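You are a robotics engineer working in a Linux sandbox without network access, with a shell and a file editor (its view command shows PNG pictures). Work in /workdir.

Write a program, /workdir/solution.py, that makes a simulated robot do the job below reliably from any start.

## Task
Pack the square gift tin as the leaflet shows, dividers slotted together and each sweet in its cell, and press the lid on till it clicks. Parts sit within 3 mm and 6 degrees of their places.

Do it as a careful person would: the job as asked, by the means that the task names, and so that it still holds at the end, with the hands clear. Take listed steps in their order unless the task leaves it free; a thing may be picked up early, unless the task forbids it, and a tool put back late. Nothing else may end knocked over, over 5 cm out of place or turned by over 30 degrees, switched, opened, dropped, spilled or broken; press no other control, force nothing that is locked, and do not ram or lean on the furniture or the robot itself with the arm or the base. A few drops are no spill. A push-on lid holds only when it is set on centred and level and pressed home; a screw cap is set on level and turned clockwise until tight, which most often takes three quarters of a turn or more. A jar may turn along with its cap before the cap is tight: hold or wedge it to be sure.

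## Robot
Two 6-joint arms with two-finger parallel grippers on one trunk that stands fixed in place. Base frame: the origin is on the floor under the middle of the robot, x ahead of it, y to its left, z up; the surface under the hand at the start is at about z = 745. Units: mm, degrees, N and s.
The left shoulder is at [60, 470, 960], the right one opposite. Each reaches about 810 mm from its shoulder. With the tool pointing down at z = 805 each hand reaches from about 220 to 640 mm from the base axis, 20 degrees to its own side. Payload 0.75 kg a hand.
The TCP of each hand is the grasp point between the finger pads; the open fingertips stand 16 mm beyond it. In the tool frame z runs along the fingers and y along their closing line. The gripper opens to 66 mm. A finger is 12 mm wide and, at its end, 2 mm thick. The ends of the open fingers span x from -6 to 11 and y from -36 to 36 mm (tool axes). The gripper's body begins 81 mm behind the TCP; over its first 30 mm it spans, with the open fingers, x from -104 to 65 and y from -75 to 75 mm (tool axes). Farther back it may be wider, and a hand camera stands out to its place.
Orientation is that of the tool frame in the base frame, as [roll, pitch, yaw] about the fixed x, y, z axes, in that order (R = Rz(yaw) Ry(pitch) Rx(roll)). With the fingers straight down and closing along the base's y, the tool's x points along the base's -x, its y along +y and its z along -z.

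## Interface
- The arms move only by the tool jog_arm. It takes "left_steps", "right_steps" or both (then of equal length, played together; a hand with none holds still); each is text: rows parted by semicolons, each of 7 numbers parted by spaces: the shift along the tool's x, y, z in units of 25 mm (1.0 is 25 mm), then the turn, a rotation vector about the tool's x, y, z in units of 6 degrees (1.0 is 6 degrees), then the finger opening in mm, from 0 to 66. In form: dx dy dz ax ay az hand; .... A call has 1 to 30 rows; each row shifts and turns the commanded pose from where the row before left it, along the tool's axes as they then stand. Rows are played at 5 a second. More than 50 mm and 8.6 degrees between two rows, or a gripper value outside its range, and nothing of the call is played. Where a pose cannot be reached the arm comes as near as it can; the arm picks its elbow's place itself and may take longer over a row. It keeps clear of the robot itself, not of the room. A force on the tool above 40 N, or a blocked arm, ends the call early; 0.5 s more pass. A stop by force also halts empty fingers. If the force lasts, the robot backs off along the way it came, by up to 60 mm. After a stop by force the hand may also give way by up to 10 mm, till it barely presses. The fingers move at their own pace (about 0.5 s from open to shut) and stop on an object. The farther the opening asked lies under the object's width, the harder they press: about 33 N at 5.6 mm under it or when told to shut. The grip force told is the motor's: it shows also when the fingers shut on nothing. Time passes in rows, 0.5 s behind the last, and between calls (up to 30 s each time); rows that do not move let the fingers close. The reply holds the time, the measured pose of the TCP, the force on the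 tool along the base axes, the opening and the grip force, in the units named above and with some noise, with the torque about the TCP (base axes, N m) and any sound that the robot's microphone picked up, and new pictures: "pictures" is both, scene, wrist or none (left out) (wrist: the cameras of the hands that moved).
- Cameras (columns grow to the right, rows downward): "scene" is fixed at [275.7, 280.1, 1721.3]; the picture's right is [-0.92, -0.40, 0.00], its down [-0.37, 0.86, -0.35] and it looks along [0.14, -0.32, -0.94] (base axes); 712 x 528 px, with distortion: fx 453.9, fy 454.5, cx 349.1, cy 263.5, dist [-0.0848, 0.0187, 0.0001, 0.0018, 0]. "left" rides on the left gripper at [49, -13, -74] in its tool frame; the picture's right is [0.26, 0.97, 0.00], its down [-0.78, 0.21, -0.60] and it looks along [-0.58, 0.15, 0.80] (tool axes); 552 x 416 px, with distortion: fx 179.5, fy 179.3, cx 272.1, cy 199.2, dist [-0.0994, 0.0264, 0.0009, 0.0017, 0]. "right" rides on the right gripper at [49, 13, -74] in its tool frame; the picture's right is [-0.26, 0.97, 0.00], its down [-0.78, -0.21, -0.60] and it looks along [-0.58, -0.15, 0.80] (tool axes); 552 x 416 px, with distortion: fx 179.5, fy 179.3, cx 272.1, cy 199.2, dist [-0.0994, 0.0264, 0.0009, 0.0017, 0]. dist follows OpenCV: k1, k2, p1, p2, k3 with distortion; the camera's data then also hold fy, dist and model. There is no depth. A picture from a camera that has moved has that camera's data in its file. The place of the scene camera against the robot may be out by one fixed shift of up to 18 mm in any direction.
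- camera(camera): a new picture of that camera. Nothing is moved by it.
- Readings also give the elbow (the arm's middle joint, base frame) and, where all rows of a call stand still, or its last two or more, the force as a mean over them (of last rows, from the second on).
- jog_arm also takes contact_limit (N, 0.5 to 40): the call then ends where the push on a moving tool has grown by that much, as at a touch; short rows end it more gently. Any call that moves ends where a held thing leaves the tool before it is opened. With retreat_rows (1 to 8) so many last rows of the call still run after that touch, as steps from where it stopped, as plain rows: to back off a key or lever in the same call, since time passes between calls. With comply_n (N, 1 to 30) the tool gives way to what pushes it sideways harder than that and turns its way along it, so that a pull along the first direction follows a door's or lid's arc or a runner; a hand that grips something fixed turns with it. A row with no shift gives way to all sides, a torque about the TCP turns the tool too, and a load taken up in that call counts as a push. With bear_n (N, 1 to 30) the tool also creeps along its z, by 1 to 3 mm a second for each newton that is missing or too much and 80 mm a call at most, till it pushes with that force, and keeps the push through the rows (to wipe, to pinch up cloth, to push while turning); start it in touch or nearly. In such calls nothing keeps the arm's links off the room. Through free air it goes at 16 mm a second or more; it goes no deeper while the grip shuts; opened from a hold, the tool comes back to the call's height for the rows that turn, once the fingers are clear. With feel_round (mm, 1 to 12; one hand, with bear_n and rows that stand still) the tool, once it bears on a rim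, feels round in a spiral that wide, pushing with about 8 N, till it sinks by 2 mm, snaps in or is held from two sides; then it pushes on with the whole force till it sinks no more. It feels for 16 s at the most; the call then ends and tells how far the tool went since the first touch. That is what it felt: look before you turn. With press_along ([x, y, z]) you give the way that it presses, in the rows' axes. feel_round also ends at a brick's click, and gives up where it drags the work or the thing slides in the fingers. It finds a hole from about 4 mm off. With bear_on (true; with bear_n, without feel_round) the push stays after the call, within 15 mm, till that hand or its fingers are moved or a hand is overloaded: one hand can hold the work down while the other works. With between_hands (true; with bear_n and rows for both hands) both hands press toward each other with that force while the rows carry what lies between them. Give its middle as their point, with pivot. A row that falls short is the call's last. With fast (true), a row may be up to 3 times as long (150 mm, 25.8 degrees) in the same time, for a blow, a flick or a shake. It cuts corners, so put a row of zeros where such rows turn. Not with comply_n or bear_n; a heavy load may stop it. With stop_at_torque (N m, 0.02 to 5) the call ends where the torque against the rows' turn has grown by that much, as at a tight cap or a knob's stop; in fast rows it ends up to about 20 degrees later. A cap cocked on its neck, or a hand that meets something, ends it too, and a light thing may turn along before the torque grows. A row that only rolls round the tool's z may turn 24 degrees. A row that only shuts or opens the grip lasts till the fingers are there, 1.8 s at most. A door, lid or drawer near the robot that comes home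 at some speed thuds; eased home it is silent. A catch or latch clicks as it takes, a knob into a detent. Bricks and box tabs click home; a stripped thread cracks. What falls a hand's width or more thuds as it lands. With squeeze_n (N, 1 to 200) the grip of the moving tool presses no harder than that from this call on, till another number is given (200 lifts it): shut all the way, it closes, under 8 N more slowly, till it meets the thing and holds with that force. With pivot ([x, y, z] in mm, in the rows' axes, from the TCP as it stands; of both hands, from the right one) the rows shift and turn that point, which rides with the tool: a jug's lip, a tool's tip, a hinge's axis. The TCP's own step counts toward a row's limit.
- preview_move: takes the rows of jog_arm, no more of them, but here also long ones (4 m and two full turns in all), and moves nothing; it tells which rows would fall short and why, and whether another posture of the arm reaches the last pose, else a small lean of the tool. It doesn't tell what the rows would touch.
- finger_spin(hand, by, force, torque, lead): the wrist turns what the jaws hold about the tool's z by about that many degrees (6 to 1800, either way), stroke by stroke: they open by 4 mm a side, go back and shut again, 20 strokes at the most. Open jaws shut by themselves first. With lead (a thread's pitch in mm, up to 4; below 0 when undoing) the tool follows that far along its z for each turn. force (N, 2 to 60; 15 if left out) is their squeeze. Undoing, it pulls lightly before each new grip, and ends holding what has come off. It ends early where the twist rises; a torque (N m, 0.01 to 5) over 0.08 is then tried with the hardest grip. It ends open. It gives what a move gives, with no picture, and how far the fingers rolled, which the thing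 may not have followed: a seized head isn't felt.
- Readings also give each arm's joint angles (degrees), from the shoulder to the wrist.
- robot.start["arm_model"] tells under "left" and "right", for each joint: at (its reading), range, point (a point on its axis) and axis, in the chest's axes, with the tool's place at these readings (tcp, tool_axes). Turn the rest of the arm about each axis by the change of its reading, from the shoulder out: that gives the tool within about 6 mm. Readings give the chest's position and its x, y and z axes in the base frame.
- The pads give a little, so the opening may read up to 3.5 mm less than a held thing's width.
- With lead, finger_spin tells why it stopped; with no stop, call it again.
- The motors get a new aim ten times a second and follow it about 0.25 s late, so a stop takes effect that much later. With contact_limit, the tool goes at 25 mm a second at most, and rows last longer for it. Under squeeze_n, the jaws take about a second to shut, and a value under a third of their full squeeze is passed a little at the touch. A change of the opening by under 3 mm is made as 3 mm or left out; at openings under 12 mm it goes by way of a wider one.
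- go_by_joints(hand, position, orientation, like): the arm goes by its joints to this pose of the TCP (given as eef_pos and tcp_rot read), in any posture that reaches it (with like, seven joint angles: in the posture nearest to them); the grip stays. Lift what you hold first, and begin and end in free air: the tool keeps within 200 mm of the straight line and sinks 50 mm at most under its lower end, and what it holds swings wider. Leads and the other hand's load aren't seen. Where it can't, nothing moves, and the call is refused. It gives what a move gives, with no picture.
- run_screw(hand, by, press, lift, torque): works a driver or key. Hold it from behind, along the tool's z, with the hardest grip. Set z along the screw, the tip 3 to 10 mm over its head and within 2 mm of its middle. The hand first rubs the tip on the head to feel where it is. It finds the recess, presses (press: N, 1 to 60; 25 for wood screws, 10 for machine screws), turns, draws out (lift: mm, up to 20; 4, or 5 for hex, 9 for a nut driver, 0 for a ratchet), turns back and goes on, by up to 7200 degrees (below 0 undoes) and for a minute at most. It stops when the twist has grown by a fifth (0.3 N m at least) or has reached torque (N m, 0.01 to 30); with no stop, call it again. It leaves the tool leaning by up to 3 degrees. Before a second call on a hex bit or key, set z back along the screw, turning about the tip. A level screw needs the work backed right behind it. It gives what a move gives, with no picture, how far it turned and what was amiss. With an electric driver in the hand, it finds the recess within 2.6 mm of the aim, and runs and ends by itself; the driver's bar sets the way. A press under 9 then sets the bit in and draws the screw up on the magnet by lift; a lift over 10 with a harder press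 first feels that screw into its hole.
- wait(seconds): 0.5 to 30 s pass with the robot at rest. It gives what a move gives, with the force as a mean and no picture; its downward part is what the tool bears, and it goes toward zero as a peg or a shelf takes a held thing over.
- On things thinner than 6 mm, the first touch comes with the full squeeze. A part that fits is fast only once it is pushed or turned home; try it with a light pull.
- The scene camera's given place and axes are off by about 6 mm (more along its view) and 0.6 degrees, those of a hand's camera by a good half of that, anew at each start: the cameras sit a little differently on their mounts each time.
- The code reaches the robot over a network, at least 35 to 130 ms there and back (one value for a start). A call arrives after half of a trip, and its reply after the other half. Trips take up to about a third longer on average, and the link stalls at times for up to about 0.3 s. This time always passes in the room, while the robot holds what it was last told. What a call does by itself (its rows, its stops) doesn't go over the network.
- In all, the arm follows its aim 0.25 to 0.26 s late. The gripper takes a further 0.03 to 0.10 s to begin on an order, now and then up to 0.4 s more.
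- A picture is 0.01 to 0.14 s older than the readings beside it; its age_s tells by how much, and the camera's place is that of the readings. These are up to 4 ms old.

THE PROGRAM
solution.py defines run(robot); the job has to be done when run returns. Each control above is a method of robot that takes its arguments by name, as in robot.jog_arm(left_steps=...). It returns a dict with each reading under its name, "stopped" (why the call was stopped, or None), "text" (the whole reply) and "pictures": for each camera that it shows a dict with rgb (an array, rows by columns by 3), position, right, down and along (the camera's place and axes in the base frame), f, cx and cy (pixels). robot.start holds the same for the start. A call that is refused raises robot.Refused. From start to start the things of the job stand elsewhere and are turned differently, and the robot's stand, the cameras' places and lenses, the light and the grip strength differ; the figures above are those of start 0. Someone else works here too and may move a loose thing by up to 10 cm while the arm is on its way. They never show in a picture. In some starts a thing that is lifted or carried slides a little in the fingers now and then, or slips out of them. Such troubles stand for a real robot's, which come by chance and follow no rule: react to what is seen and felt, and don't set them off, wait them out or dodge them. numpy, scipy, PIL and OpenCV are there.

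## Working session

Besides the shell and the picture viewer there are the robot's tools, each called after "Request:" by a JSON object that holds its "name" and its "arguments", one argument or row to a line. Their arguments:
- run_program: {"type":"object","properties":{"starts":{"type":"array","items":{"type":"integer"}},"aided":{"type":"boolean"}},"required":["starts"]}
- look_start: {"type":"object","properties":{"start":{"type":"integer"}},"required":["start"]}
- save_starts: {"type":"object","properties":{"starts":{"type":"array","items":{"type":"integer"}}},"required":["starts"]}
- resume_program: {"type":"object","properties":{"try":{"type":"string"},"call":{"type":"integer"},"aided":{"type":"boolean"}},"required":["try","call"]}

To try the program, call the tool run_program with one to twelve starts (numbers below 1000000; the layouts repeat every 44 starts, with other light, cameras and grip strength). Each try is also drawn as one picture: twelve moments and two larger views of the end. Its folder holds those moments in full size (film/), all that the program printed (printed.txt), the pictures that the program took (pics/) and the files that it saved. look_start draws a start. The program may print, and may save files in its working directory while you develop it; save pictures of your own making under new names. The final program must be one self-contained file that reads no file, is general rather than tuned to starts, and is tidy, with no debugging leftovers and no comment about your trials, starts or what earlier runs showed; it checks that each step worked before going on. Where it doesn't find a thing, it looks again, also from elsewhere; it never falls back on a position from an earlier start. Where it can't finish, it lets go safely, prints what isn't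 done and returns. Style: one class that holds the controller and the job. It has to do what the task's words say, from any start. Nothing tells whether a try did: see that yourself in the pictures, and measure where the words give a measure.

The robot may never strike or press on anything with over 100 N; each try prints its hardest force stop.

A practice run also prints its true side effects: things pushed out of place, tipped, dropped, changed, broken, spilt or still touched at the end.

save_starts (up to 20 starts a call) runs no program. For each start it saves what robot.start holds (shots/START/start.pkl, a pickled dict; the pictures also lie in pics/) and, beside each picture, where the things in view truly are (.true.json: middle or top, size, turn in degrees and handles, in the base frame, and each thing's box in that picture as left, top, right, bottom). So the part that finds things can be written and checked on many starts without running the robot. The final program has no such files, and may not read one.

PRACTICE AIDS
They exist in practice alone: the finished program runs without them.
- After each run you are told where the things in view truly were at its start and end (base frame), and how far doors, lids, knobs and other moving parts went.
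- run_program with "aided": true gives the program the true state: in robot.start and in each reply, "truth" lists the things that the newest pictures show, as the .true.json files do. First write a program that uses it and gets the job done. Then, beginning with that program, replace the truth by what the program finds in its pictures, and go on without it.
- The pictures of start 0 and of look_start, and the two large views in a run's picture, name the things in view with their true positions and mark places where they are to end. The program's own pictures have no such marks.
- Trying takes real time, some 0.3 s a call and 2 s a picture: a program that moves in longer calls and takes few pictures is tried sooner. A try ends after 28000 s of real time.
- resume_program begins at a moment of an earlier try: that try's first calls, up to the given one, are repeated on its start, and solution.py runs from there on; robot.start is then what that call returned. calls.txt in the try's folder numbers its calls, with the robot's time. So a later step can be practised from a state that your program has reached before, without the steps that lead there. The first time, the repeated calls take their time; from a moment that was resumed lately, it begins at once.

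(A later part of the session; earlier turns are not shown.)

```bash
cd /workdir && cat src/a_geo.py src/b_vis.py
```

```text
"""Packs the square gift tin as its leaflet shows and presses the lid on.

Poses are 4 x 4 matrices in the base frame (mm), angles are degrees. A thing's own frame has
its origin in the middle of its underside; the tin's x axis runs from guide to guide.
"""
import itertools
import math
from types import SimpleNamespace

import cv2
import numpy as np
from scipy import ndimage
from scipy.optimize import least_squares
from scipy.spatial import ConvexHull, distance
from scipy.spatial.transform import Rotation

LEFT, RIGHT = "left", "right"
OTHER, SIGN = {LEFT: RIGHT, RIGHT: LEFT}, {LEFT: 1, RIGHT: -1}
TABLE = 745.0
CLEAR = TABLE + 100.0                                       # fingertips this high pass over everything

# The arm: shoulder to elbow, elbow to wrist, wrist to TCP.
UPPER, FORE, WRIST = 305.85, 300.0, 199.73
SHOULDER = np.array([60.0, 470.0, 960.0])
REACH = 596.0
FRICTION = np.array([0.05, 0.70, 0.33, 0.20, 0.20, 0.12])   # how far each joint trails its aim
TIP = np.array([3.8, 0.0, 15.7])                            # middle of the fingertips, tool frame
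SHOWN_GAP = 30.0                                            # opening at which a camera measures its fingers

# The things.
TIN_IN, TIN_OUT, TIN_FLOOR, TIN_TOP = 90.0, 92.5, 4.0, 54.0
SLOT, CELL = 30.0, 60.0
SIZE = {"tin": (185.0, 185.0, TIN_TOP), "lid": (192.6, 192.6, 17.0), "card": (179.0, 2.4, 28.0),
        "blondie": (32.0, 32.0, 18.0), "fudge": (29.0, 29.0, 21.0), "snowball": (33.0, 33.0, 32.0)}
PERIOD = {"tin": 90, "lid": 90, "card": 180, "blondie": 90, "fudge": 90, "snowball": 15}
FOOT = {"tin": 0.0, "lid": 0.0, "card": 8.0, "blondie": 4.0, "fudge": 4.0, "snowball": 4.0}   # on rack or tray
FRILL_RADIUS, FRILL_TOP = 15.3, 16.6
LID_PRINT, LID_BEAD, KNOB_TOP = 83.4, 2.5, 44.0


# ---------------------------------------------------------------------------------- geometry

def shift(x=0.0, y=0.0, z=0.0):
    pose = np.eye(4)
    pose[:3, 3] = x, y, z
    return pose


def turn(axis, angle):
    i, j = {"x": (1, 2), "y": (2, 0), "z": (0, 1)}[axis]
    c, s = math.cos(math.radians(angle)), math.sin(math.radians(angle))
    pose = np.eye(4)
    pose[i, i], pose[i, j], pose[j, i], pose[j, j] = c, -s, s, c
    return pose


def twist(vector):
    """The pose made of a shift and a rotation vector."""
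    pose = shift(*vector[:3])
    pose[:3, :3] = Rotation.from_rotvec(vector[3:], degrees=True).as_matrix()
    return pose


def untwist(pose):
    return np.r_[pose[:3, 3], Rotation.from_matrix(pose[:3, :3]).as_rotvec(degrees=True)]


def inverse(pose):
    return np.linalg.inv(pose)


def carry(pose, points):
    return np.asarray(points, float) @ pose[:3, :3].T + pose[:3, 3]


def yaw_of(pose):
    return math.degrees(math.atan2(pose[1, 0], pose[0, 0]))


def tilt_of(pose):
    return math.degrees(math.acos(np.clip(pose[2, 2], -1, 1)))


def level(pose, z=None):
    """The same place and heading without any tilt."""
    return shift(pose[0, 3], pose[1, 3], pose[2, 3] if z is None else z) @ turn("z", yaw_of(pose))


def apart(a, b):
    """Distance between two poses as seen from above."""
    return math.hypot(*(a[:2, 3] - b[:2, 3]))


def wrap(angle, period=360.0):
    return (angle + period / 2) % period - period / 2


def turned_like(pose, model, period):
    """Of the poses that a symmetric thing cannot tell apart, the one nearest to the model."""
    return pose @ turn("z", period * round(yaw_of(inverse(pose) @ model) / period))


def blend(a, b, part):
    step = untwist(inverse(a) @ b)
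    return a @ twist(step * part)


def pointing_down(yaw=0.0, lean=0.0, roll=0.0):
    """The tool with its fingertips at the origin; its camera faces yaw, its fingers lean that way."""
    return turn("z", yaw) @ turn("x", roll) @ turn("y", 180 - lean) @ shift(*-TIP)


def shoulder(side):
    return SHOULDER * (1, SIGN[side], 1)


def tool_pose(side, q):
    return (shift(*shoulder(side)) @ turn("z", q[0]) @ turn("y", q[1]) @ shift(z=UPPER) @ turn("y", q[2])
            @ shift(z=FORE) @ turn("z", q[3]) @ turn("y", q[4]) @ turn("z", q[5]) @ shift(z=WRIST))


def joints_for(side, pose):
    """Elbow-up joint angles for a tool pose; a pose beyond reach gives a straight elbow."""
    x, y, z = pose[:3, 3] - WRIST * pose[:3, 2] - shoulder(side)
    bend = math.acos(np.clip((x * x + y * y + z * z - UPPER ** 2 - FORE ** 2) / (2 * UPPER * FORE), -1, 1))
    lift = math.atan2(math.hypot(x, y), z) - math.atan2(FORE * math.sin(bend), UPPER + FORE * math.cos(bend))
    waist, lift, bend = np.degrees([math.atan2(y, x), lift, bend])
    rest = (turn("z", waist) @ turn("y", lift + bend)).T @ pose
    wrist = [math.atan2(rest[1, 2], rest[0, 2]), math.acos(np.clip(rest[2, 2], -1, 1)),
             math.atan2(rest[2, 1], -rest[2, 0])]
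    return np.r_[waist, lift, bend, np.degrees(wrist)]


def sag(q):
    """How far the arm's weight draws each joint past its aim."""
    upper, fore = math.sin(math.radians(q[1])), math.sin(math.radians(q[1] + q[2]))
    return np.array([0.0, 0.9 * upper + 0.52 * fore, 0.36 * fore, 0.0, 0.0, 0.0])


def box(low, high):
    """A convex solid as rows (normal, offset); it is where all of them are negative."""
    return np.r_[np.c_[np.eye(3), -np.array(high, float)], np.c_[-np.eye(3), np.array(low, float)]]


def placed(solid, pose):
    return solid @ inverse(pose)


def body(kind, margin=0.0):
    x, y, z = SIZE[kind]
    return box((-x / 2 - margin, -y / 2 - margin, -margin), (x / 2 + margin, y / 2 + margin, z + margin))


def corners(*sections):
    """The corners of rectangles given as (x from, x to, y from, y to, z)."""
    return np.array([(x, y, s[4]) for s in sections for x in s[:2] for y in s[2:4]], float)


def hull(sections):
    return np.unique(ConvexHull(corners(*sections)).equations.round(6), axis=0)


FINGER = [hull([(-3.5, 11, -1.5, 3, 17.5), (-22, 21, 2, 26, -36), (-28, 21, 3, 28, -50)]),
          hull([(10, 22, 3, 28, -33), (10, 27.5, 3, 28, -39), (10, 29, 3, 29, -48), (10, 26, 3, 30, -57)]),
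          hull([(-28, 21, 3, 29, -48), (-28, 21, 3, 29, -82)])]
PALM = box((-104, -75, -200), (30, 75, -78))
TIN_WALLS = [placed(box((TIN_IN, -TIN_OUT, 0), (TIN_OUT, TIN_OUT, TIN_TOP)), turn("z", 90 * k)) for k in range(4)]
RACK = box((-67, -30, -8), (67, 30, 7))


def finger_frames(tool, gap):
    return [tool @ np.diag([1.0, sign, 1, 1]) @ shift(y=gap / 2) for sign in (1, -1)]


def gripper(tool, gap):
    return [placed(part, frame) for frame in finger_frames(tool, gap) for part in FINGER] + [placed(PALM, tool)]


def blocked(eye, points, solids, near=0.0, far=0.995):
    """Which sight lines meet a solid between near and far (the point itself lies at 1)."""
    hit = np.zeros(len(points), bool)
    for solid in solids:
        rate = (points - eye) @ solid[:, :3].T + 1e-9
        cross = -(solid[:, :3] @ eye + solid[:, 3]) / rate
        hit |= (np.where(rate < 0, cross, near).max(1, initial=near)
                < np.where(rate > 0, cross, far).min(1, initial=far))
    return hit


# ------------------------------------------------------------------------------------ vision

def project(view, points):
    local = (points - view.pose[:3, 3]) @ view.pose[:3, :3]
    depth = np.maximum(local[..., 2], 1e-3)
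    x, y = np.clip(local[..., 0] / depth, -9, 9), np.clip(local[..., 1] / depth, -9, 9)
    k1, k2, p1, p2, k3 = view.dist
    r = x * x + y * y
    gain = 1 + np.polyval([k3, k2, k1, 0], np.minimum(r, view.field))
    bent = np.stack([x * gain + 2 * p1 * x * y + p2 * (r + 2 * x * x),
                     y * gain + 2 * p2 * x * y + p1 * (r + 2 * y * y)], -1)
    return bent * view.focal + view.centre


def in_picture(view, pixels, border=3):
    return np.all((pixels > border) & (pixels < np.array(view.rgb.shape[1::-1]) - 1 - border), -1)


def sample(image, pixels):
    return cv2.remap(image, pixels.astype(np.float32), None, cv2.INTER_LINEAR, borderMode=cv2.BORDER_REPLICATE)


def make_view(picture):
    pose = shift(*picture["position"])
    pose[:3, :3] = Rotation.from_matrix(np.array([picture[k] for k in ("right", "down", "along")]).T).as_matrix()
    focal = np.array([picture["f"], picture.get("fy", picture["f"])])
    centre = np.array([picture["cx"], picture["cy"]]) - 0.5
    return SimpleNamespace(rgb=np.asarray(picture["rgb"], np.float32), pose=pose, focal=focal, centre=centre,
                           dist=picture.get("dist", np.zeros(5)), field=1.6 * np.sum((centre / focal) ** 2),
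                           side=None, hands=[])


def ramp(value, low, high):
    return np.clip((value - low) / (high - low), 0, 1)


def colour(name, rgb):
    """How surely (0 to 1) each pixel has the named colour."""
    r, g, b = np.moveaxis(rgb / (rgb.max(-1, keepdims=True) + 12), -1, 0)
    if name == "green":
        return ramp(g - np.maximum(r, b), 0.03, 0.14)
    if name == "red":
        return ramp(r - g - np.abs(g - b), 0.22, 0.42)
    return ramp(g - b, 0.05, 0.14) * ramp(2 * g - r - b, -0.12, -0.04) * ramp(r - g, -0.05, -0.01)


# Each kind of edge: the colour mix that rises outward across it, the colour that must end there,
# and the rise that counts as a clear edge.
EDGE_KINDS = {"rim": ((1, -2, 1), None, 24), "floor": ((0, 0, -1), None, 20), "red": ((-1, 2, -1), None, 40),
              "frill": ((0.3, -1.3, 0.4), None, 20), "dark": ((0.3, 0.4, 0.3), None, 40),
              "green": ((0.8, 0, 0.2), "green", 24), "orange": ((-0.55, 0, 1), None, 36),
              "brown": ((-0.3, 1, 0.1), None, 32)}


def edge(kind, start, end, outward, spacing=4.0):
    """Points along a straight edge, with its direction and a step toward its outer side."""
    start, end = np.array(start, float), np.array(end, float)
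    length = np.linalg.norm(end - start)
    count = max(1, round(length / spacing))
    points = start + np.outer((np.arange(count) + 0.5) / count, end - start)
    return kind, points, np.tile((end - start) / length, (count, 1)), np.tile(np.array(outward, float), (count, 1))


def outline(kind, size, eye, spacing, bevel=0.0):
    """The edges of a box that part it from its background as seen from the eye."""
    half = np.array(size) / 2
    middle = np.array([0, 0, half[2]])
    edges = []
    for along, sa, sb in itertools.product(range(3), (1, -1), (1, -1)):
        axis, a, b = np.roll(np.eye(3), -along, 0) * [[1], [sa], [sb]]
        at = middle + (a + b) * half
        if ((eye - at) @ a > 0) != ((eye - at) @ b > 0) and half[along] > 2:
            outward = np.cross(axis, eye - at)
            outward *= np.sign(outward @ (a + b)) / np.linalg.norm(outward)
            at = at + bevel * (outward - a - b)
            run = axis * (half - bevel - 1)
            edges.append(edge(kind, at - run, at + run, outward, spacing[along]))
    return edges


def square(edges_of_side, eye):
    """The edges of one side of a square thing, repeated on all four."""
    edges = []
    for k in range(4):
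        quarter = turn("z", 90 * k)[:3, :3]
        edges += [(kind, *(part @ quarter.T for part in parts)) for kind, *parts in edges_of_side(eye @ quarter)]
    return edges


def tin_edges(eye):
    def side(eye):
        band = (1.95, 0, -13 if eye[0] - TIN_OUT > 0.02 * (eye[2] - TIN_TOP) else 0)
        edges = [edge("rim", (91.2, -86, TIN_TOP), (91.2, 86, TIN_TOP), band)]
        for a, b in ((-86, -38), (-22, 22), (38, 86)):
            kind, points, along, outward = edge("floor", (TIN_IN, a, TIN_FLOOR), (TIN_IN, b, TIN_FLOOR), (1, 0, 0))
            mouth = points + (eye - points) * (TIN_TOP - TIN_FLOOR) / (eye[2] - TIN_FLOOR)
            seen = np.abs(mouth[:, :2]).max(1) < TIN_IN - 5
            edges.append((kind, points[seen], along[seen], outward[seen]))
        return edges
    return square(side, eye)


def lid_edges(eye):
    half, top = SIZE["lid"][0] / 2, SIZE["lid"][2]

    def side(eye):
        z = LID_BEAD if eye[0] > half else top
        return [edge("rim", (LID_PRINT, -80, top), (LID_PRINT, 80, top), (half - LID_PRINT, 0, 0)),
                edge("red", (half, -86, z), (half, 86, z), (1, 0, 0))]
    return square(side, eye)


def snowball_edges(eye):
    angle = np.radians(np.arange(0, 360, 10.0))
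    outward = np.c_[np.cos(angle), np.sin(angle), 0 * angle]
    points = outward * FRILL_RADIUS + (0, 0, FRILL_TOP)
    sight = eye - points
    seen = np.sum(sight * outward, 1) > -0.3 * sight[:, 2]
    return [("frill", points[seen], np.cross((0, 0, 1), outward)[seen], outward[seen])]


def finger_edges(eye):
    one = [edge("dark", (9.6, 2.2, 12.1), (13.5, 11.1, -7.5), (0.5, 1, 0.5), 2.5),
           edge("dark", (7.6, 0, 15.67), (-0.3, 0, 15.67), (0, -1, 0.5), 1.3),
           edge("dark", (-3.3, 0.57, 10), (-14.5, 3.68, -21), (-0.3, -1, 0), 4)]
    return [(kind, (points + (0, SHOWN_GAP / 2, 0)) * flip, along * flip, outward * flip)
            for kind, points, along, outward in one for flip in ((1, 1, 1), (1, -1, 1))]


EDGES = {"tin": tin_edges, "lid": lid_edges, "snowball": snowball_edges, "fingers": finger_edges,
         "card": lambda eye: outline("green", SIZE["card"], eye, (4, 4, 2)),
         "fudge": lambda eye: outline("brown", SIZE["fudge"], eye, (2, 2, 2.5), 1.5),
         "blondie": lambda eye: outline("orange", SIZE["blondie"], eye, (2, 2, 2.5), 1.5)}


def edge_strength(kind, profiles, width):
    """How clearly an edge shows at each half pixel of each profile; 1 is a clear edge."""
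    mix, inside, clear = EDGE_KINDS[kind]
    signal = profiles @ np.float32(mix) / clear
    strength = 4 * ndimage.gaussian_filter1d(signal, 1.2, axis=1, order=1)
    if kind == "rim":
        ridge = -10 * ndimage.gaussian_filter1d(signal, 2, axis=1, order=2)
        strength = np.where(width[:, None] < 2.6, ridge, strength)
    if inside:
        member = colour(inside, profiles)
        ends = ndimage.maximum_filter1d(np.roll(member, 3, 1), 3, axis=1) - np.roll(member, -4, 1)
        strength *= ramp(ndimage.maximum_filter1d(ends, 3, axis=1), 0.1, 0.5)
    return strength


def visible_edges(view, kind, pose, solids=(), alike=()):
    """The edge points of a thing that no solid hides and that lie on no like-coloured one, by kind of edge.

    Each has its pixel, the edge's direction and outward normal there, the width of the band
    outside it, and its motion along the normal per unit of the thing's own twist.
    """
    eye = view.pose[:3, 3]
    edges = sorted(EDGES[kind](carry(inverse(pose), eye)), key=lambda e: e[0])
    for name, group in itertools.groupby(edges, key=lambda e: e[0]):
        points, along, outward = (np.concatenate(part) for part in list(zip(*group))[1:])
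        world = carry(pose, points)
        pixels = project(view, world)
        seen = in_picture(view, pixels) & ~blocked(eye, world, [*view.hands, *solids])
        seen &= ~blocked(eye, world, alike, 0, 9)
        if seen.any():
            points, along, outward, pixels = points[seen], along[seen], outward[seen], pixels[seen]
            flow = np.stack([project(view, carry(pose, points + 0.1 * axis)) - pixels for axis in np.eye(3)], -1) * 10
            tangent = np.einsum("nij,nj->ni", flow, along)
            tangent /= np.linalg.norm(tangent, axis=1, keepdims=True) + 1e-9
            normal = tangent[:, ::-1] * (1, -1)
            width = np.einsum("ni,nij,nj->n", normal, flow, outward)
            normal *= np.where(width < 0, -1, 1)[:, None]
            pull = np.einsum("ni,nij->nj", normal, flow)
            yield SimpleNamespace(name=name, pixels=pixels, tangent=tangent, normal=normal, width=np.abs(width),
                                  motion=np.c_[pull, np.radians(np.cross(points, pull))])


def search_edges(view, kind, pose, radius, solids, alike):
    """Looks across each visible edge point, up to radius pixels either way.

    Gives the strengths found, each point's motion and where on its profile the edge is expected.
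    """
    steps = np.arange(-2 * radius - 8, 2 * radius + 9) / 2
    found = [(np.zeros((0, len(steps) - 14)), np.zeros((0, 6)), np.zeros(0))]
    for part in visible_edges(view, kind, pose, solids, alike):
        line = part.pixels[:, None] + part.normal[:, None] * steps[:, None]
        profiles = np.mean([sample(view.rgb, line + k * part.tangent[:, None]) for k in (-1.5, -0.5, 0.5, 1.5)], 0)
        found.append((edge_strength(part.name, profiles, part.width)[:, 7:-7], part.motion,
                      np.where((part.name == "rim") & (part.width < 2.6), part.width / 2, 0)))
    return [np.concatenate(part) for part in zip(*found)]


def vote(strength, motion, mean, spread):
    """The twist that lays most edge points on an edge, by a narrowing random search."""
    random = np.random.default_rng(0)
    middle = strength.shape[1] // 2
    votes = np.pad(ramp(strength, 0.25, 1), ((0, 0), (1, 1)))
    tries = mean + random.normal(size=(4000, 6)) * spread
    for blur in np.geomspace(max(middle / 6, 2), 2, 6):
        smooth = ndimage.gaussian_filter1d(ndimage.maximum_filter1d(votes, int(blur) | 1, axis=1), blur / 1.5, axis=1)
        smooth[:, [0, -1]] = 0
        index = np.clip(np.rint(2 * tries @ motion.T).astype(int) + middle + 1, 0, votes.shape[1] - 1)
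        score = smooth[np.arange(len(motion)), index].sum(1) - 0.3 * np.sum(((tries - mean) / spread) ** 2, 1)
        best = tries[np.argsort(-score)[:60]]
        a, b, c = random.integers(60, size=(3, 1500))
        tries = np.r_[best, best[a // 2] + 0.45 * (best[b] - best[c])]
    return best[0]


def nearest_peaks(strength, expected, radius):
    """Offset (pixels) and weight of the edge on each profile that is clearest and nearest."""
    before, here, after = strength[:, :-2], strength[:, 1:-1], strength[:, 2:]
    place = (np.arange(here.shape[1]) - here.shape[1] // 2) / 2 - expected[:, None]
    merit = np.where((here >= before) & (here > after), here, 0) / (1 + (place / radius) ** 2)
    at = np.arange(len(here)), merit.argmax(1)
    curve = np.minimum(before[at] - 2 * here[at] + after[at], -1e-6)
    offset = place[at] + np.clip((before[at] - after[at]) / curve, -1, 1) / 4
    return offset, ramp(here[at], 0.3, 1) * (merit[at] > 0)


def fit(kind, guess, views, spread, radius=6, solids=(), alike=()):
    """Refines a thing's pose on its edges. Spread is the guess's doubt in the thing's own axes.

    The result holds the pose, how many edge points agree with it, their share of those that
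    should show, and the pose's information matrix.
    """
    spread = np.array(spread, float)
    result = SimpleNamespace(pose=guess, count=0.0, share=0.0, information=np.zeros((6, 6)))
    for span in [r for r in (radius, radius // 3) if r > 4] + [4, 2, 2]:
        found = [search_edges(view, kind, result.pose, span, solids, alike) for view in views]
        strength, motion, expected = (np.concatenate(part) for part in zip(*found))
        if len(motion) < 6:
            result.count = result.share = 0.0
            break
        back = untwist(inverse(result.pose) @ guess)
        if span > 4:
            result.pose = result.pose @ twist(vote(strength, motion, back, spread))
            continue
        offset, clear = nearest_peaks(strength, expected, span)
        step = np.zeros(6)
        for scale in np.geomspace(span / 2, 0.4, 5):
            weight = clear / (1 + ((motion @ step - offset) / scale) ** 2) / 0.7 ** 2
            result.information = motion.T @ (motion * weight[:, None])
            step = np.linalg.solve(result.information + np.diag(spread ** -2),
                                   motion.T @ (weight * offset) + back / spread ** 2)
        result.pose = result.pose @ twist(step)
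        result.count = float(np.sum((clear > 0.15) & (np.abs(motion @ step - offset) < 0.9)))
        result.share = result.count / len(motion)
    return result


# What each thing looks like from above: the height to look at, the score that is worth a closer look,
# and zones (feature, weight, from, to) given as distances outside its footprint.
LOOKS = {"tin": (TIN_TOP, 0.1, [("rim", 0.7, -4, 4), ("cream", 0.3, -22, -5), ("cream", -0.4, 6, 16),
                                ("rim", -1.0, -93, -9)]),
         "lid": (17, 0.4, [("red", 0.8, -10, -1), ("red", -0.8, 6, 16), ("rim", 0.5, -96, -14)]),
         "card": (22, 0.35, [("green", 1, -2, 1.5), ("green", -0.7, 12, 22), ("red", -1, -2, 20)]),
         "fudge": (16, 0.55, [("dark", 1, -8, -1), ("dark", -1, 8, 14)]),
         "blondie": (13, 0.5, [("orange", 1, -16, -1), ("orange", -1, 7, 13)]),
         "snowball": (FRILL_TOP, 0.25, [("line", 1, -2, 2), ("line", -1, -17, -7), ("line", -0.5, 9, 14),
                                        ("dark", -2, -17, -5), ("orange", -2, -17, 0)])}


def features(view, pixels, pitch):
    """Maps (0 to 1) of what marks the things, on a level plane whose points show at these pixels."""
    smooth = cv2.GaussianBlur(view.rgb, (0, 0), 0.6)
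    redness = smooth @ np.float32([1, -2, 1]) / (cv2.dilate(smooth[..., 0], np.ones((5, 5))) + 40)
    thin = cv2.morphologyEx(np.maximum(redness, -0.03), cv2.MORPH_TOPHAT, np.ones((9, 9)))
    rgb = sample(view.rgb, pixels)
    r, g, b = np.moveaxis(rgb / (cv2.medianBlur(np.uint8(rgb), int(80 / pitch) | 1) + np.float32(8)), -1, 0)
    line = cv2.morphologyEx(g, cv2.MORPH_BLACKHAT, cv2.getStructuringElement(cv2.MORPH_ELLIPSE, (7, 7)))
    maps = {name: colour(name, rgb) for name in ("green", "red", "cream")}
    maps.update(rim=sample(cv2.dilate(ramp(thin, 0.06, 0.16), np.ones((2, 2))), pixels), line=ramp(line, 0.04, 0.16),
                dark=ramp(g, 0.8, 0.62) * ramp(g - b, 0.22, 0.12), orange=ramp(g - b, 0.08, 0.18) * ramp(r, 0.4, 0.55))
    return maps


def find(kind, view, area, count=1, solids=(), foot=None):
    """The likeliest places of a kind of thing within an area (x from, x to, y from, y to), best first."""
    height, least, zones = LOOKS[kind]
    length, width, _ = SIZE[kind]
    pitch = 3.0 if width > 100 else 1.5
    foot = TABLE + (FOOT[kind] if foot is None else foot)
    extent = math.ceil((math.hypot(length, width) / 2 + 22) / pitch)
    xs, ys = (np.arange(low - extent * pitch, high + extent * pitch, pitch) for low, high in (area[:2], area[2:]))
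    plane = np.stack(np.meshgrid(xs, ys, [foot + height], indexing="ij"), -1)[:, :, 0]
    pixels = project(view, plane)
    free = ~blocked(view.pose[:3, 3], plane[::3, ::3].reshape(-1, 3), [*view.hands, *solids])
    free = np.kron(free.reshape(plane[::3, ::3].shape[:2]), np.ones((3, 3)))[:len(xs), :len(ys)]
    seen = in_picture(view, pixels) * free
    maps = {name: np.float32(feature * seen) for name, feature in features(view, pixels, pitch).items()}
    grid = np.stack(np.meshgrid(*[np.arange(-extent, extent + 1) * pitch] * 2, indexing="ij"), -1)
    best, heading = np.full(seen.shape, -9.0), np.zeros(seen.shape)
    for yaw in range(0, PERIOD[kind], 3 if length > 100 else 15):
        local = np.abs(grid @ turn("z", yaw)[:2, :2])
        outside = np.hypot(*local.T) - length / 2 if kind == "snowball" else (local - (length / 2, width / 2)).max(-1)
        kernels = {}
        for name, weight, low, high in zones:
            zone = (outside >= low) & (outside <= high)
            kernels[name] = kernels.get(name, 0) + weight * zone / zone.sum()
        score = sum(cv2.filter2D(maps[name], -1, np.float32(kernel)) for name, kernel in kernels.items())
        heading[score > best] = yaw
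        best = np.maximum(best, score)
    best, heading, plane = (part[extent:-extent, extent:-extent] for part in (best, heading, plane))
    places = []
    while len(places) < count and best.max() > least:
        at = np.unravel_index(best.argmax(), best.shape)
        places.append((best[at], shift(*plane[at][:2], foot) @ turn("z", heading[at])))
        best[overlaps(kind, places[-1][1], plane)] = -9
    return places


def overlaps(kind, pose, points):
    """Whether a thing of the same kind at these points would be the one at this pose."""
    local = np.abs(carry(inverse(pose), points))
    return (local[..., 0] < 0.85 * SIZE[kind][0]) & (local[..., 1] < max(0.85 * SIZE[kind][1], 24))


def marks(view, pose, points, step, solids=()):
    """Colours at those points of a thing that show, and on both sides of each, one step away."""
    world = carry(pose, np.array(points, float) + np.multiply.outer((0, 1, -1), step)[:, None])
    pixels = project(view, world)
    hidden = blocked(view.pose[:3, 3], world.reshape(-1, 3), [*view.hands, *solids]).reshape(3, -1)
    return np.log(sample(view.rgb, pixels) + 20)[:, np.all(in_picture(view, pixels) & ~hidden, 0)]


def guide_evidence(view, tin):
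    """Above zero where the dark guides show on the walls that this pose of the tin puts them on."""
    points = list(itertools.product((-86, 86), (-33, -27, 27, 33), (12, 18, 24, 30)))
    here, *beside = marks(view, tin, points, (0, 19, 0), [placed(wall, tin) for wall in TIN_WALLS])[..., 1]
    return float(np.sum(np.clip(np.min(beside, 0) - here, 0, 0.4) - 0.15))


def notches(view, card):
    """How much the card's top edge differs at the slots from the edge beside them, for each slot that shows."""
    found = []
    for slot in (-SLOT, SLOT):
        points = list(itertools.product(slot + np.arange(-3, 4), [0], (25, 28)))
        here, before, after = marks(view, card, points, (9, 0, 0))
        if len(here) == len(points):
            change = np.linalg.norm(here - (before + after) / 2, axis=1) - np.linalg.norm(before - after, axis=1) / 2
            found.append(np.sort(change)[-4:].mean())
    return found


def table_edge(view, known):
    """The x of the table's front edge, which is known to lie before that x."""
    xs = np.arange(known + 12, 130, -2.0)
    plane = np.stack(np.meshgrid(xs, np.arange(-160, 161, 8.0), [TABLE], indexing="ij"), -1)[:, :, 0]
    pixels = project(view, plane)
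    seen = in_picture(view, pixels) & ~blocked(view.pose[:3, 3], plane.reshape(-1, 3), view.hands).reshape(len(xs), -1)
    blue = np.log(sample(view.rgb, pixels)[..., 2] + 20)
    for row in range(6, len(xs)):
        both = seen[row] & seen[row - 6]
        if both.sum() < 8 or np.mean(blue[row - 6, both] - blue[row, both] > 0.25) > 0.7:
            return xs[row]
    return known
```

```bash
cd /workdir && cat src/c_plan.py src/d_ctl.py
```

```text
# ---------------------------------------------------------------------------------- planning

# How each thing is held: height of the hold over its foot, how far the fingertips reach beyond
# the hold, its width there, and the squeeze (soft food dents from 7 N on).
HOLDS = {"tin": SimpleNamespace(height=38.0, depth=0.0, width=2.5, squeeze=200),
         "lid": SimpleNamespace(height=36.0, depth=9.0, width=27.0, squeeze=200),
         "card": SimpleNamespace(height=14.0, depth=0.0, width=2.4, squeeze=200),
         "blondie": SimpleNamespace(height=9.5, depth=0.0, width=32.0, squeeze=4),
         "fudge": SimpleNamespace(height=12.5, depth=0.0, width=29.0, squeeze=4),
         "snowball": SimpleNamespace(height=16.0, depth=4.0, width=32.0, squeeze=4)}
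LET_GO = 5.0                        # by so much the fingers open in a cell
HOVER = TABLE + TIN_TOP + 16.0      # a carried thing's foot stays this high
FINGER_ENDS = corners((-1.3, 8.9, 0, 0.6, 15.7)), corners((-15.9, 17, 4.1, 19.1, -25))
HAND = np.r_[corners((-104, 65, -75, 75, -81), (-50, 50, -50, 50, -200), (0, 0, -36, 36, 16)), [(85, 0, -70)]]


def reachable(side, pose):
    wrist = pose[:3, 3] - WRIST * pose[:3, 2]
    if not 230 < np.linalg.norm(wrist - shoulder(side)) < REACH or pose[0, 3] < 245:
        return False
    q = joints_for(side, pose)
    return abs(q[3]) < 95 and 16 < q[4] < 118 and abs(q[5]) < 155


def lookout(side, x, y, way):
    """A tool pose whose camera sees that spot of the table from so far, clear of the fingers."""
    outward = math.degrees(math.atan2(*((x, y, 0) - shoulder(side))[1::-1]))
    for lean in range(-4, 60, 4):
        pose = shift(x, y, TABLE) @ turn("z", outward) @ turn("y", 180 - lean) @ shift(0.14 * way - 49, 0, 74 - way)
        pose = shift(z=max(0, CLEAR - carry(pose, TIP)[2])) @ pose
        if reachable(side, pose):
            return pose
    return None


def viewpoints(side, camera, mount, gap, things, solids=(), other=None):
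    """Tool poses from which the hand's camera measures these things (kind, pose) well, best first.

    They keep clear of the other hand, if its tool pose is given.
    """
    random = np.random.default_rng(1)
    middle = things[0][1][:3, 3] * (1, 1, 0) + (0, 0, TABLE + TIN_TOP)
    doubt = np.diag(np.array([3.0, 3, 3, 2, 2, 2]) ** -2)
    found = []
    for _ in range(6000):
        around, slant, way, swing, lean, spin = random.uniform((60, 0, 160, -50, 0, -130), (300, 62, 330, 50, 42, 130))
        eye = middle + way * (turn("z", around) @ turn("y", slant))[:3, 2]
        outward = math.degrees(math.atan2(*(eye - shoulder(side))[1::-1]))
        tool = (shift(*eye) @ turn("z", outward + swing) @ turn("y", 180 - lean) @ turn("z", spin)
                @ shift(*-mount[:3, 3]))
        hand = carry(tool, HAND)
        x, y, z = carry(inverse(tool @ mount), middle)
        if not (abs(x) < z and -z < y < -0.1 * z and hand[:, 2].min() > CLEAR and hand[:, 0].max() < middle[0] + 130):
            continue
        if not reachable(side, tool):
            continue
        if other is not None and (distance.cdist(hand, carry(other, HAND)).min() < 110 or apart(tool, other) < 150
                                  or SIGN[side] * (tool[1, 3] - other[1, 3]) < 60):
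            continue
        view = SimpleNamespace(**{**vars(camera), "pose": tool @ mount, "hands": gripper(tool, gap)})
        worth = 0.0
        for kind, pose in things:
            motion = np.concatenate([np.zeros((1, 6))] + [e.motion for e in visible_edges(view, kind, pose, solids)])
            worth += np.linalg.slogdet(motion.T @ motion + doubt)[1] + 3 * math.log(len(motion))
        found.append((worth, tool))
        if len(found) == 300:
            break
    return [tool for _, tool in sorted(found, key=lambda item: -item[0])]


def varied(side, poses, count, known):
    """Picks the poses whose joint angles differ most from each other and from the known ones."""
    joints = np.array([joints_for(side, pose) for pose in poses])
    weights, chosen, known = (2, 1, 1, 1, 1, 0.5), [], list(known)
    for _ in range(count):
        index = distance.cdist(joints * weights, np.array(known) * weights).min(1).argmax() if known else 0
        known.append(joints[index])
        chosen.append(poses[index])
    return chosen


def finger_room(tool, gap, cell):
    """Least distance of the fingers from the tin's rim and from the dividers round a cell, in the tin's frame."""
    low, high = (np.concatenate([carry(frame, end) for frame in finger_frames(tool, gap)]) for end in FINGER_ENDS)
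    at_rim, at_dividers = (low + (high - low) * ((z - low[:, 2:]) / (high - low)[:, 2:])
                           for z in (TIN_TOP, TIN_FLOOR + SIZE["card"][2]))
    return min(TIN_IN - np.abs(at_rim[:, :2]).max(), SLOT - 1.2 - np.abs(at_dividers - cell[:3, 3])[:, :2].max())


def grips(kind):
    """Ways to hold a thing: a cost, and the tool's pose in the thing's frame."""
    hold = HOLDS[kind]
    spots = {"tin": [shift(x, y) for x in (-50, -25, 0, 25, 50) for y in (-91.2, 91.2)],
             "lid": [turn("z", yaw) for yaw in range(0, 90, 15)]}.get(kind, [np.eye(4)])
    rolls = (0, -4, 4, -7, 7) if kind in ("fudge", "snowball") else (0,)
    for spot, lean, roll in itertools.product(spots, range(-20, 41 if kind == "lid" else 33, 4), rolls):
        grip = spot @ shift(z=hold.height) @ pointing_down(0, lean, roll) @ shift(z=hold.depth)
        yield (lean / 10) ** 2 + (roll / 7) ** 2 + (spot[0, 3] / 40) ** 2, grip


def strain(side, kind, pose, grip, tin):
    """What it costs a hand to hold a thing at this pose, infinite where it cannot."""
    tool = pose @ grip
    if not (reachable(side, tool) and reachable(side, shift(z=max(20, HOVER - pose[2, 3])) @ tool)):
        return math.inf
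    near_tin = apart(pose, tin) < 230 and kind != "lid"
    if carry(tool, HAND[:4])[:, 2].min() < TABLE + (TIN_TOP + 4 if near_tin else 30):
        return math.inf
    q = joints_for(side, tool)
    cost = (q[5] / 110) ** 4 + (q[3] / 70) ** 2 + 8 / q[2] + 8 / q[4]
    if HOLDS[kind].squeeze < 7 and apart(pose, tin) < 100:
        room = finger_room(inverse(tin) @ tool, HOLDS[kind].width + LET_GO, inverse(tin) @ pose)
        cost += math.inf if room < -2.5 else 0.6 * max(0, 3 - room) ** 2
    return cost


def plan(side, kind, source, target, tin):
    """The easiest way for a hand to take a thing from one pose to another, or None."""
    turns = [turn("z", angle) for angle in range(0, 360, PERIOD[kind])]
    best = None
    for cost, grip in sorted(grips(kind), key=lambda item: item[0]):
        if best and cost > best.cost:
            break
        take, put = (np.array([strain(side, kind, pose @ way, grip, tin) for way in turns]) for pose in (source, target))
        first, last = [(take + put).argmin()] * 2 if kind == "tin" else (take.argmin(), put.argmin())
        cost += take[first] + put[last]
        if cost < (best.cost if best else math.inf):
            best = SimpleNamespace(side=side, cost=cost, grip=grip, take=turns[first], put=turns[last])
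    return best


def border(pose, length, width):
    """Points all round a rectangle."""
    x, y = np.linspace(-length / 2, length / 2, 20), np.linspace(-width / 2, width / 2, 20)
    return carry(pose, [(a, b, 0) for a, b in [*itertools.product(x, y[[0, -1]]), *itertools.product(x[[0, -1]], y)]])


def tin_spots(tin, obstacles, edge_x):
    """Free spots to slide the tin to, those that serve both arms best first."""
    def room(pose):
        outline_x = carry(pose, corners((-TIN_OUT, TIN_OUT, -TIN_OUT, TIN_OUT, 0)))[:, 0]
        sides = np.abs(carry(inverse(pose), obstacles)[:, :2]).max(1).min(initial=500) - TIN_OUT
        return np.array([sides - 14, outline_x.min() - edge_x - 2, 0.5 * (tin[0, 3] - pose[0, 3]) + 8
                         - 0.3 * abs(pose[1, 3] - tin[1, 3])])

    def cost(pose):
        left, right = (math.hypot(*(pose[:3, 3] - shoulder(side))[:2]) for side in (LEFT, RIGHT))
        return ((max(0, left - 565) / 16) ** 2 + (max(0, right - 520) / 30) ** 2
                + (wrap(yaw_of(pose), 90) / 25) ** 2 + apart(pose, tin) / 150)

    square_up = np.clip(-wrap(yaw_of(tin), 90), -24, 24)
    spots = [shift(x, y) @ tin @ turn("z", square_up * part)
             for x in range(-260, 1, 10) for y in range(-200, 201, 10) for part in (0, 0.5, 1)]
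    needed = np.minimum(room(tin) - 1, 0)
    for spot in sorted(spots, key=cost):
        if all(np.all(room(blend(tin, spot, part)) >= needed) for part in np.linspace(1, 0.1, 10)):
            yield spot


def explain(sightings, mounts):
    """The joint offsets, camera mounts and places of the tin that agree best with all sightings.

    A sighting holds what one hand's camera saw of its own fingers (stay None) or of the tin during
    one of its stays at one place.
    """
    places = {seen.stay: level(seen.pose, TABLE) for seen in sightings if seen.stay is not None}
    doubt = np.array([1, 1, 1, 2.5, 2.5, 2.5, 3.5, 3.5, 3.5, 0.35, 0.35, 0.35])

    def model(x):
        hands = dict(zip(mounts, x[:24].reshape(2, 12) * doubt))
        return SimpleNamespace(offset={side: part[:6] for side, part in hands.items()},
                               mount={side: mounts[side] @ twist(part[6:]) for side, part in hands.items()},
                               tin={stay: places[stay] @ shift(a, b) @ turn("z", c)
                                    for stay, (a, b, c) in zip(places, x[24:].reshape(-1, 3))})

    def errors(x):
        now, parts = model(x), [x[:24], x[24:] / 100]
        for seen in sightings:
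            pose = now.mount[seen.side] @ seen.from_camera
            if seen.stay is not None:
                pose = inverse(now.tin[seen.stay]) @ tool_pose(seen.side, seen.joints + now.offset[seen.side]) @ pose
            parts.append(seen.weight @ untwist(pose))
        return np.concatenate(parts)

    solution = least_squares(errors, np.zeros(24 + 3 * len(places)), method="lm", ftol=1e-4)
    return model(solution.x), 2 * solution.cost


# ----------------------------------------------------------------------------------- the job

# The leaflet's steps: what goes in, and its places in the tin.
LEAFLET = [("card", [shift(0, y, TIN_FLOOR) for y in (SLOT, -SLOT)]),
           ("card", [shift(x, 0, TIN_FLOOR) @ turn("z", 90) for x in (SLOT, -SLOT)]),
           ("blondie", [shift(z=TIN_FLOOR)]),
           ("blondie", [shift(z=TIN_FLOOR + SIZE["blondie"][2])]),
           ("fudge", [shift(x, y, TIN_FLOOR) for x in (CELL, -CELL) for y in (CELL, -CELL)]),
           ("snowball", [shift(x, y, TIN_FLOOR) for x, y in ((CELL, 0), (0, CELL), (-CELL, 0), (0, -CELL))])]

# Spots (x, y, distance) from which each hand looks over its half of the table.
SURVEY = {LEFT: [(400, 300, 330), (620, 300, 380), (420, 170, 280), (420, 440, 280), (620, 120, 340), (700, 450, 340)],
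          RIGHT: [(470, -250, 360), (400, -170, 280), (540, -170, 280), (540, -340, 280), (400, -340, 280)]}


class TinPacker:
    """Drives both arms, keeps track of the things on the table and does the job."""

    def __init__(self, robot):
        self.robot, self.reply = robot, robot.start
        self.arms = {}
        for side in (LEFT, RIGHT):
            read, camera = self.read(side), make_view(robot.camera(camera=side)["pictures"][side])
            mount = inverse(read) @ camera.pose
            self.arms[side] = SimpleNamespace(aim=read, goal=read, lost_aim=True, opening=self.gap(side),
                                              trim=np.zeros(6), offset=np.zeros(6), camera=camera,
                                              given_mount=mount, mount=mount, load=None, hold=None)
        self.sightings, self.misfit, self.stay = [], 0.0, 0
        self.tin, self.tin_lost, self.tray, self.edge = None, True, None, 240.0
        self.loose, self.packed = [], []
        self.heard = ""

    # ------------------------------------------------------------------------------ the arms

    def read(self, side):
        pose = shift(*self.reply[side + "_eef_pos"])
        pose[:3, :3] = Rotation.from_euler("xyz", self.reply[side + "_tcp_rot"], degrees=True).as_matrix()
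        return pose

    def gap(self, side):
        return float(self.reply[side + "_finger_gap"])

    def joints(self, side):
        return joints_for(side, self.read(side)) + self.arms[side].offset

    def tool(self, side):
        """Where the tool truly is, as far as the calibration knows."""
        return tool_pose(side, self.joints(side))

    def command(self, side, q, lead=0.0):
        """The pose to ask for so that the arm comes to rest at the true joint angles q."""
        arm = self.arms[side]
        return tool_pose(side, q - arm.offset - sag(q) + arm.trim + lead)

    def jump(self, side, pose):
        """Goes to a pose in free air by an absolute order, after which the arm's aim is known."""
        arm = self.arms[side]
        aim = self.command(side, joints_for(side, pose))
        angles = Rotation.from_matrix(aim[:3, :3]).as_euler("xyz", degrees=True)
        self.reply = self.robot.go_by_joints(hand=side, position=aim[:3, 3].tolist(), orientation=angles.tolist())
        arm.aim, arm.goal, arm.lost_aim = aim, pose, False

    def play(self, side, aims, **options):
        """Plays commanded poses as rows; raises if the robot ends the call early."""
        arm = self.arms[side]
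        for first in range(0, len(aims), 30):
            rows = []
            for aim in aims[first:first + 30]:
                step = untwist(inverse(arm.aim) @ aim) / (25, 25, 25, 6, 6, 6)
                rows.append(" ".join(f"{value:.5f}" for value in (*step, arm.opening)))
                arm.aim = aim
            self.reply = self.robot.jog_arm(**{side + "_steps": "; ".join(rows)}, **options)
            self.heard += self.reply["text"]
            reason = self.reply["stopped"] or next((key for key in self.reply if "out of reach" in key), None)
            if reason:
                arm.aim, arm.goal, arm.lost_aim = self.command(side, self.joints(side)), self.tool(side), True
                raise RuntimeError(f"the {side} arm stopped: {reason}")

    def move(self, side, pose, step=20.0, straight=True, learn=0.3):
        """Moves the fingertips along a line (or by the joints, at an even height), leading the friction."""
        arm = self.arms[side]
        start, end = self.joints(side), joints_for(side, pose)
        first, last = carry(self.tool(side), TIP), carry(pose, TIP)
        for count in itertools.count(1):
            path = [tool_pose(side, q) for q in np.linspace(start, end, count + 1)]
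            path = [shift(*(tip - carry(way, TIP)) * (straight, straight, 1)) @ way
                    for way, tip in zip(path, np.linspace(first, last, count + 1))]
            steps = np.array([untwist(inverse(a) @ b) for a, b in zip(path, path[1:])]).reshape(-1, 2, 3)
            if np.all(np.linalg.norm(steps, axis=2) < (step, min(6.0, step / 3))) or count > 150:
                break
        path = [joints_for(side, way) for way in path]
        aims, lead = [], np.zeros(6)
        for before, q in zip(path, path[1:]):
            lead = np.clip(lead + 5 * (q - before), -FRICTION, FRICTION)
            aims.append(self.command(side, q, lead))
        slack = np.linalg.norm(untwist(inverse(arm.aim) @ aims[0]).reshape(2, 3), axis=1)
        parts = math.ceil(max(slack / (48, 8.4)))
        aims = [blend(arm.aim, aims[0], k / parts) for k in range(1, parts)] + aims
        self.play(side, aims + [aims[-1]] * 2 + [self.command(side, end)])
        arm.goal = pose
        arm.trim = np.clip(arm.trim + learn * np.clip(end - self.joints(side), -1, 1), -2, 2)

    def miss(self, side):
        """How far the fingertips are from their goal, along the base axes."""
        return carry(self.tool(side), TIP) - carry(self.arms[side].goal, TIP)

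    def settle(self, side, pose, within=1.0, step=20.0):
        """Moves to a pose and corrects until the fingertips are there."""
        for _ in range(6):
            self.move(side, pose, step)
            if np.linalg.norm(self.miss(side) * (1, 1, 0.7)) < within:
                return

    def travel(self, side, pose, height=CLEAR, step=36.0):
        """Goes to a pose over everything on the table, the fingertips at least at that height."""
        here = self.tool(side)
        rise, drop = (height - carry(end, TIP)[2] for end in (here, pose))
        if rise > 5:
            self.move(side, shift(z=rise) @ here)
        if self.arms[side].lost_aim:
            self.jump(side, self.tool(side))
        self.move(side, shift(z=drop if drop > 5 else 0) @ pose, step, straight=False)
        if drop > 5:
            self.move(side, pose)

    def set_fingers(self, side, opening, squeeze=200):
        arm = self.arms[side]
        if opening != arm.opening:
            arm.opening = float(np.clip(opening, 0, 66))
            self.play(side, [arm.aim] * (3 if squeeze == 200 else 6), squeeze_n=squeeze)

    def look(self, camera):
        """A new picture, placed by the calibration and with the hands marked as things in the way."""
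        view = make_view(self.robot.camera(camera=camera)["pictures"][camera])
        if camera in self.arms:
            arm = self.arms[camera]
            view.side, view.joints = camera, joints_for(camera, view.pose @ inverse(arm.given_mount))
            view.pose = tool_pose(camera, view.joints + arm.offset) @ arm.mount
            view.tool = view.pose @ inverse(arm.mount)
        view.hands = [solid for side in self.arms for solid in gripper(self.tool(side), self.gap(side))]
        return view
```

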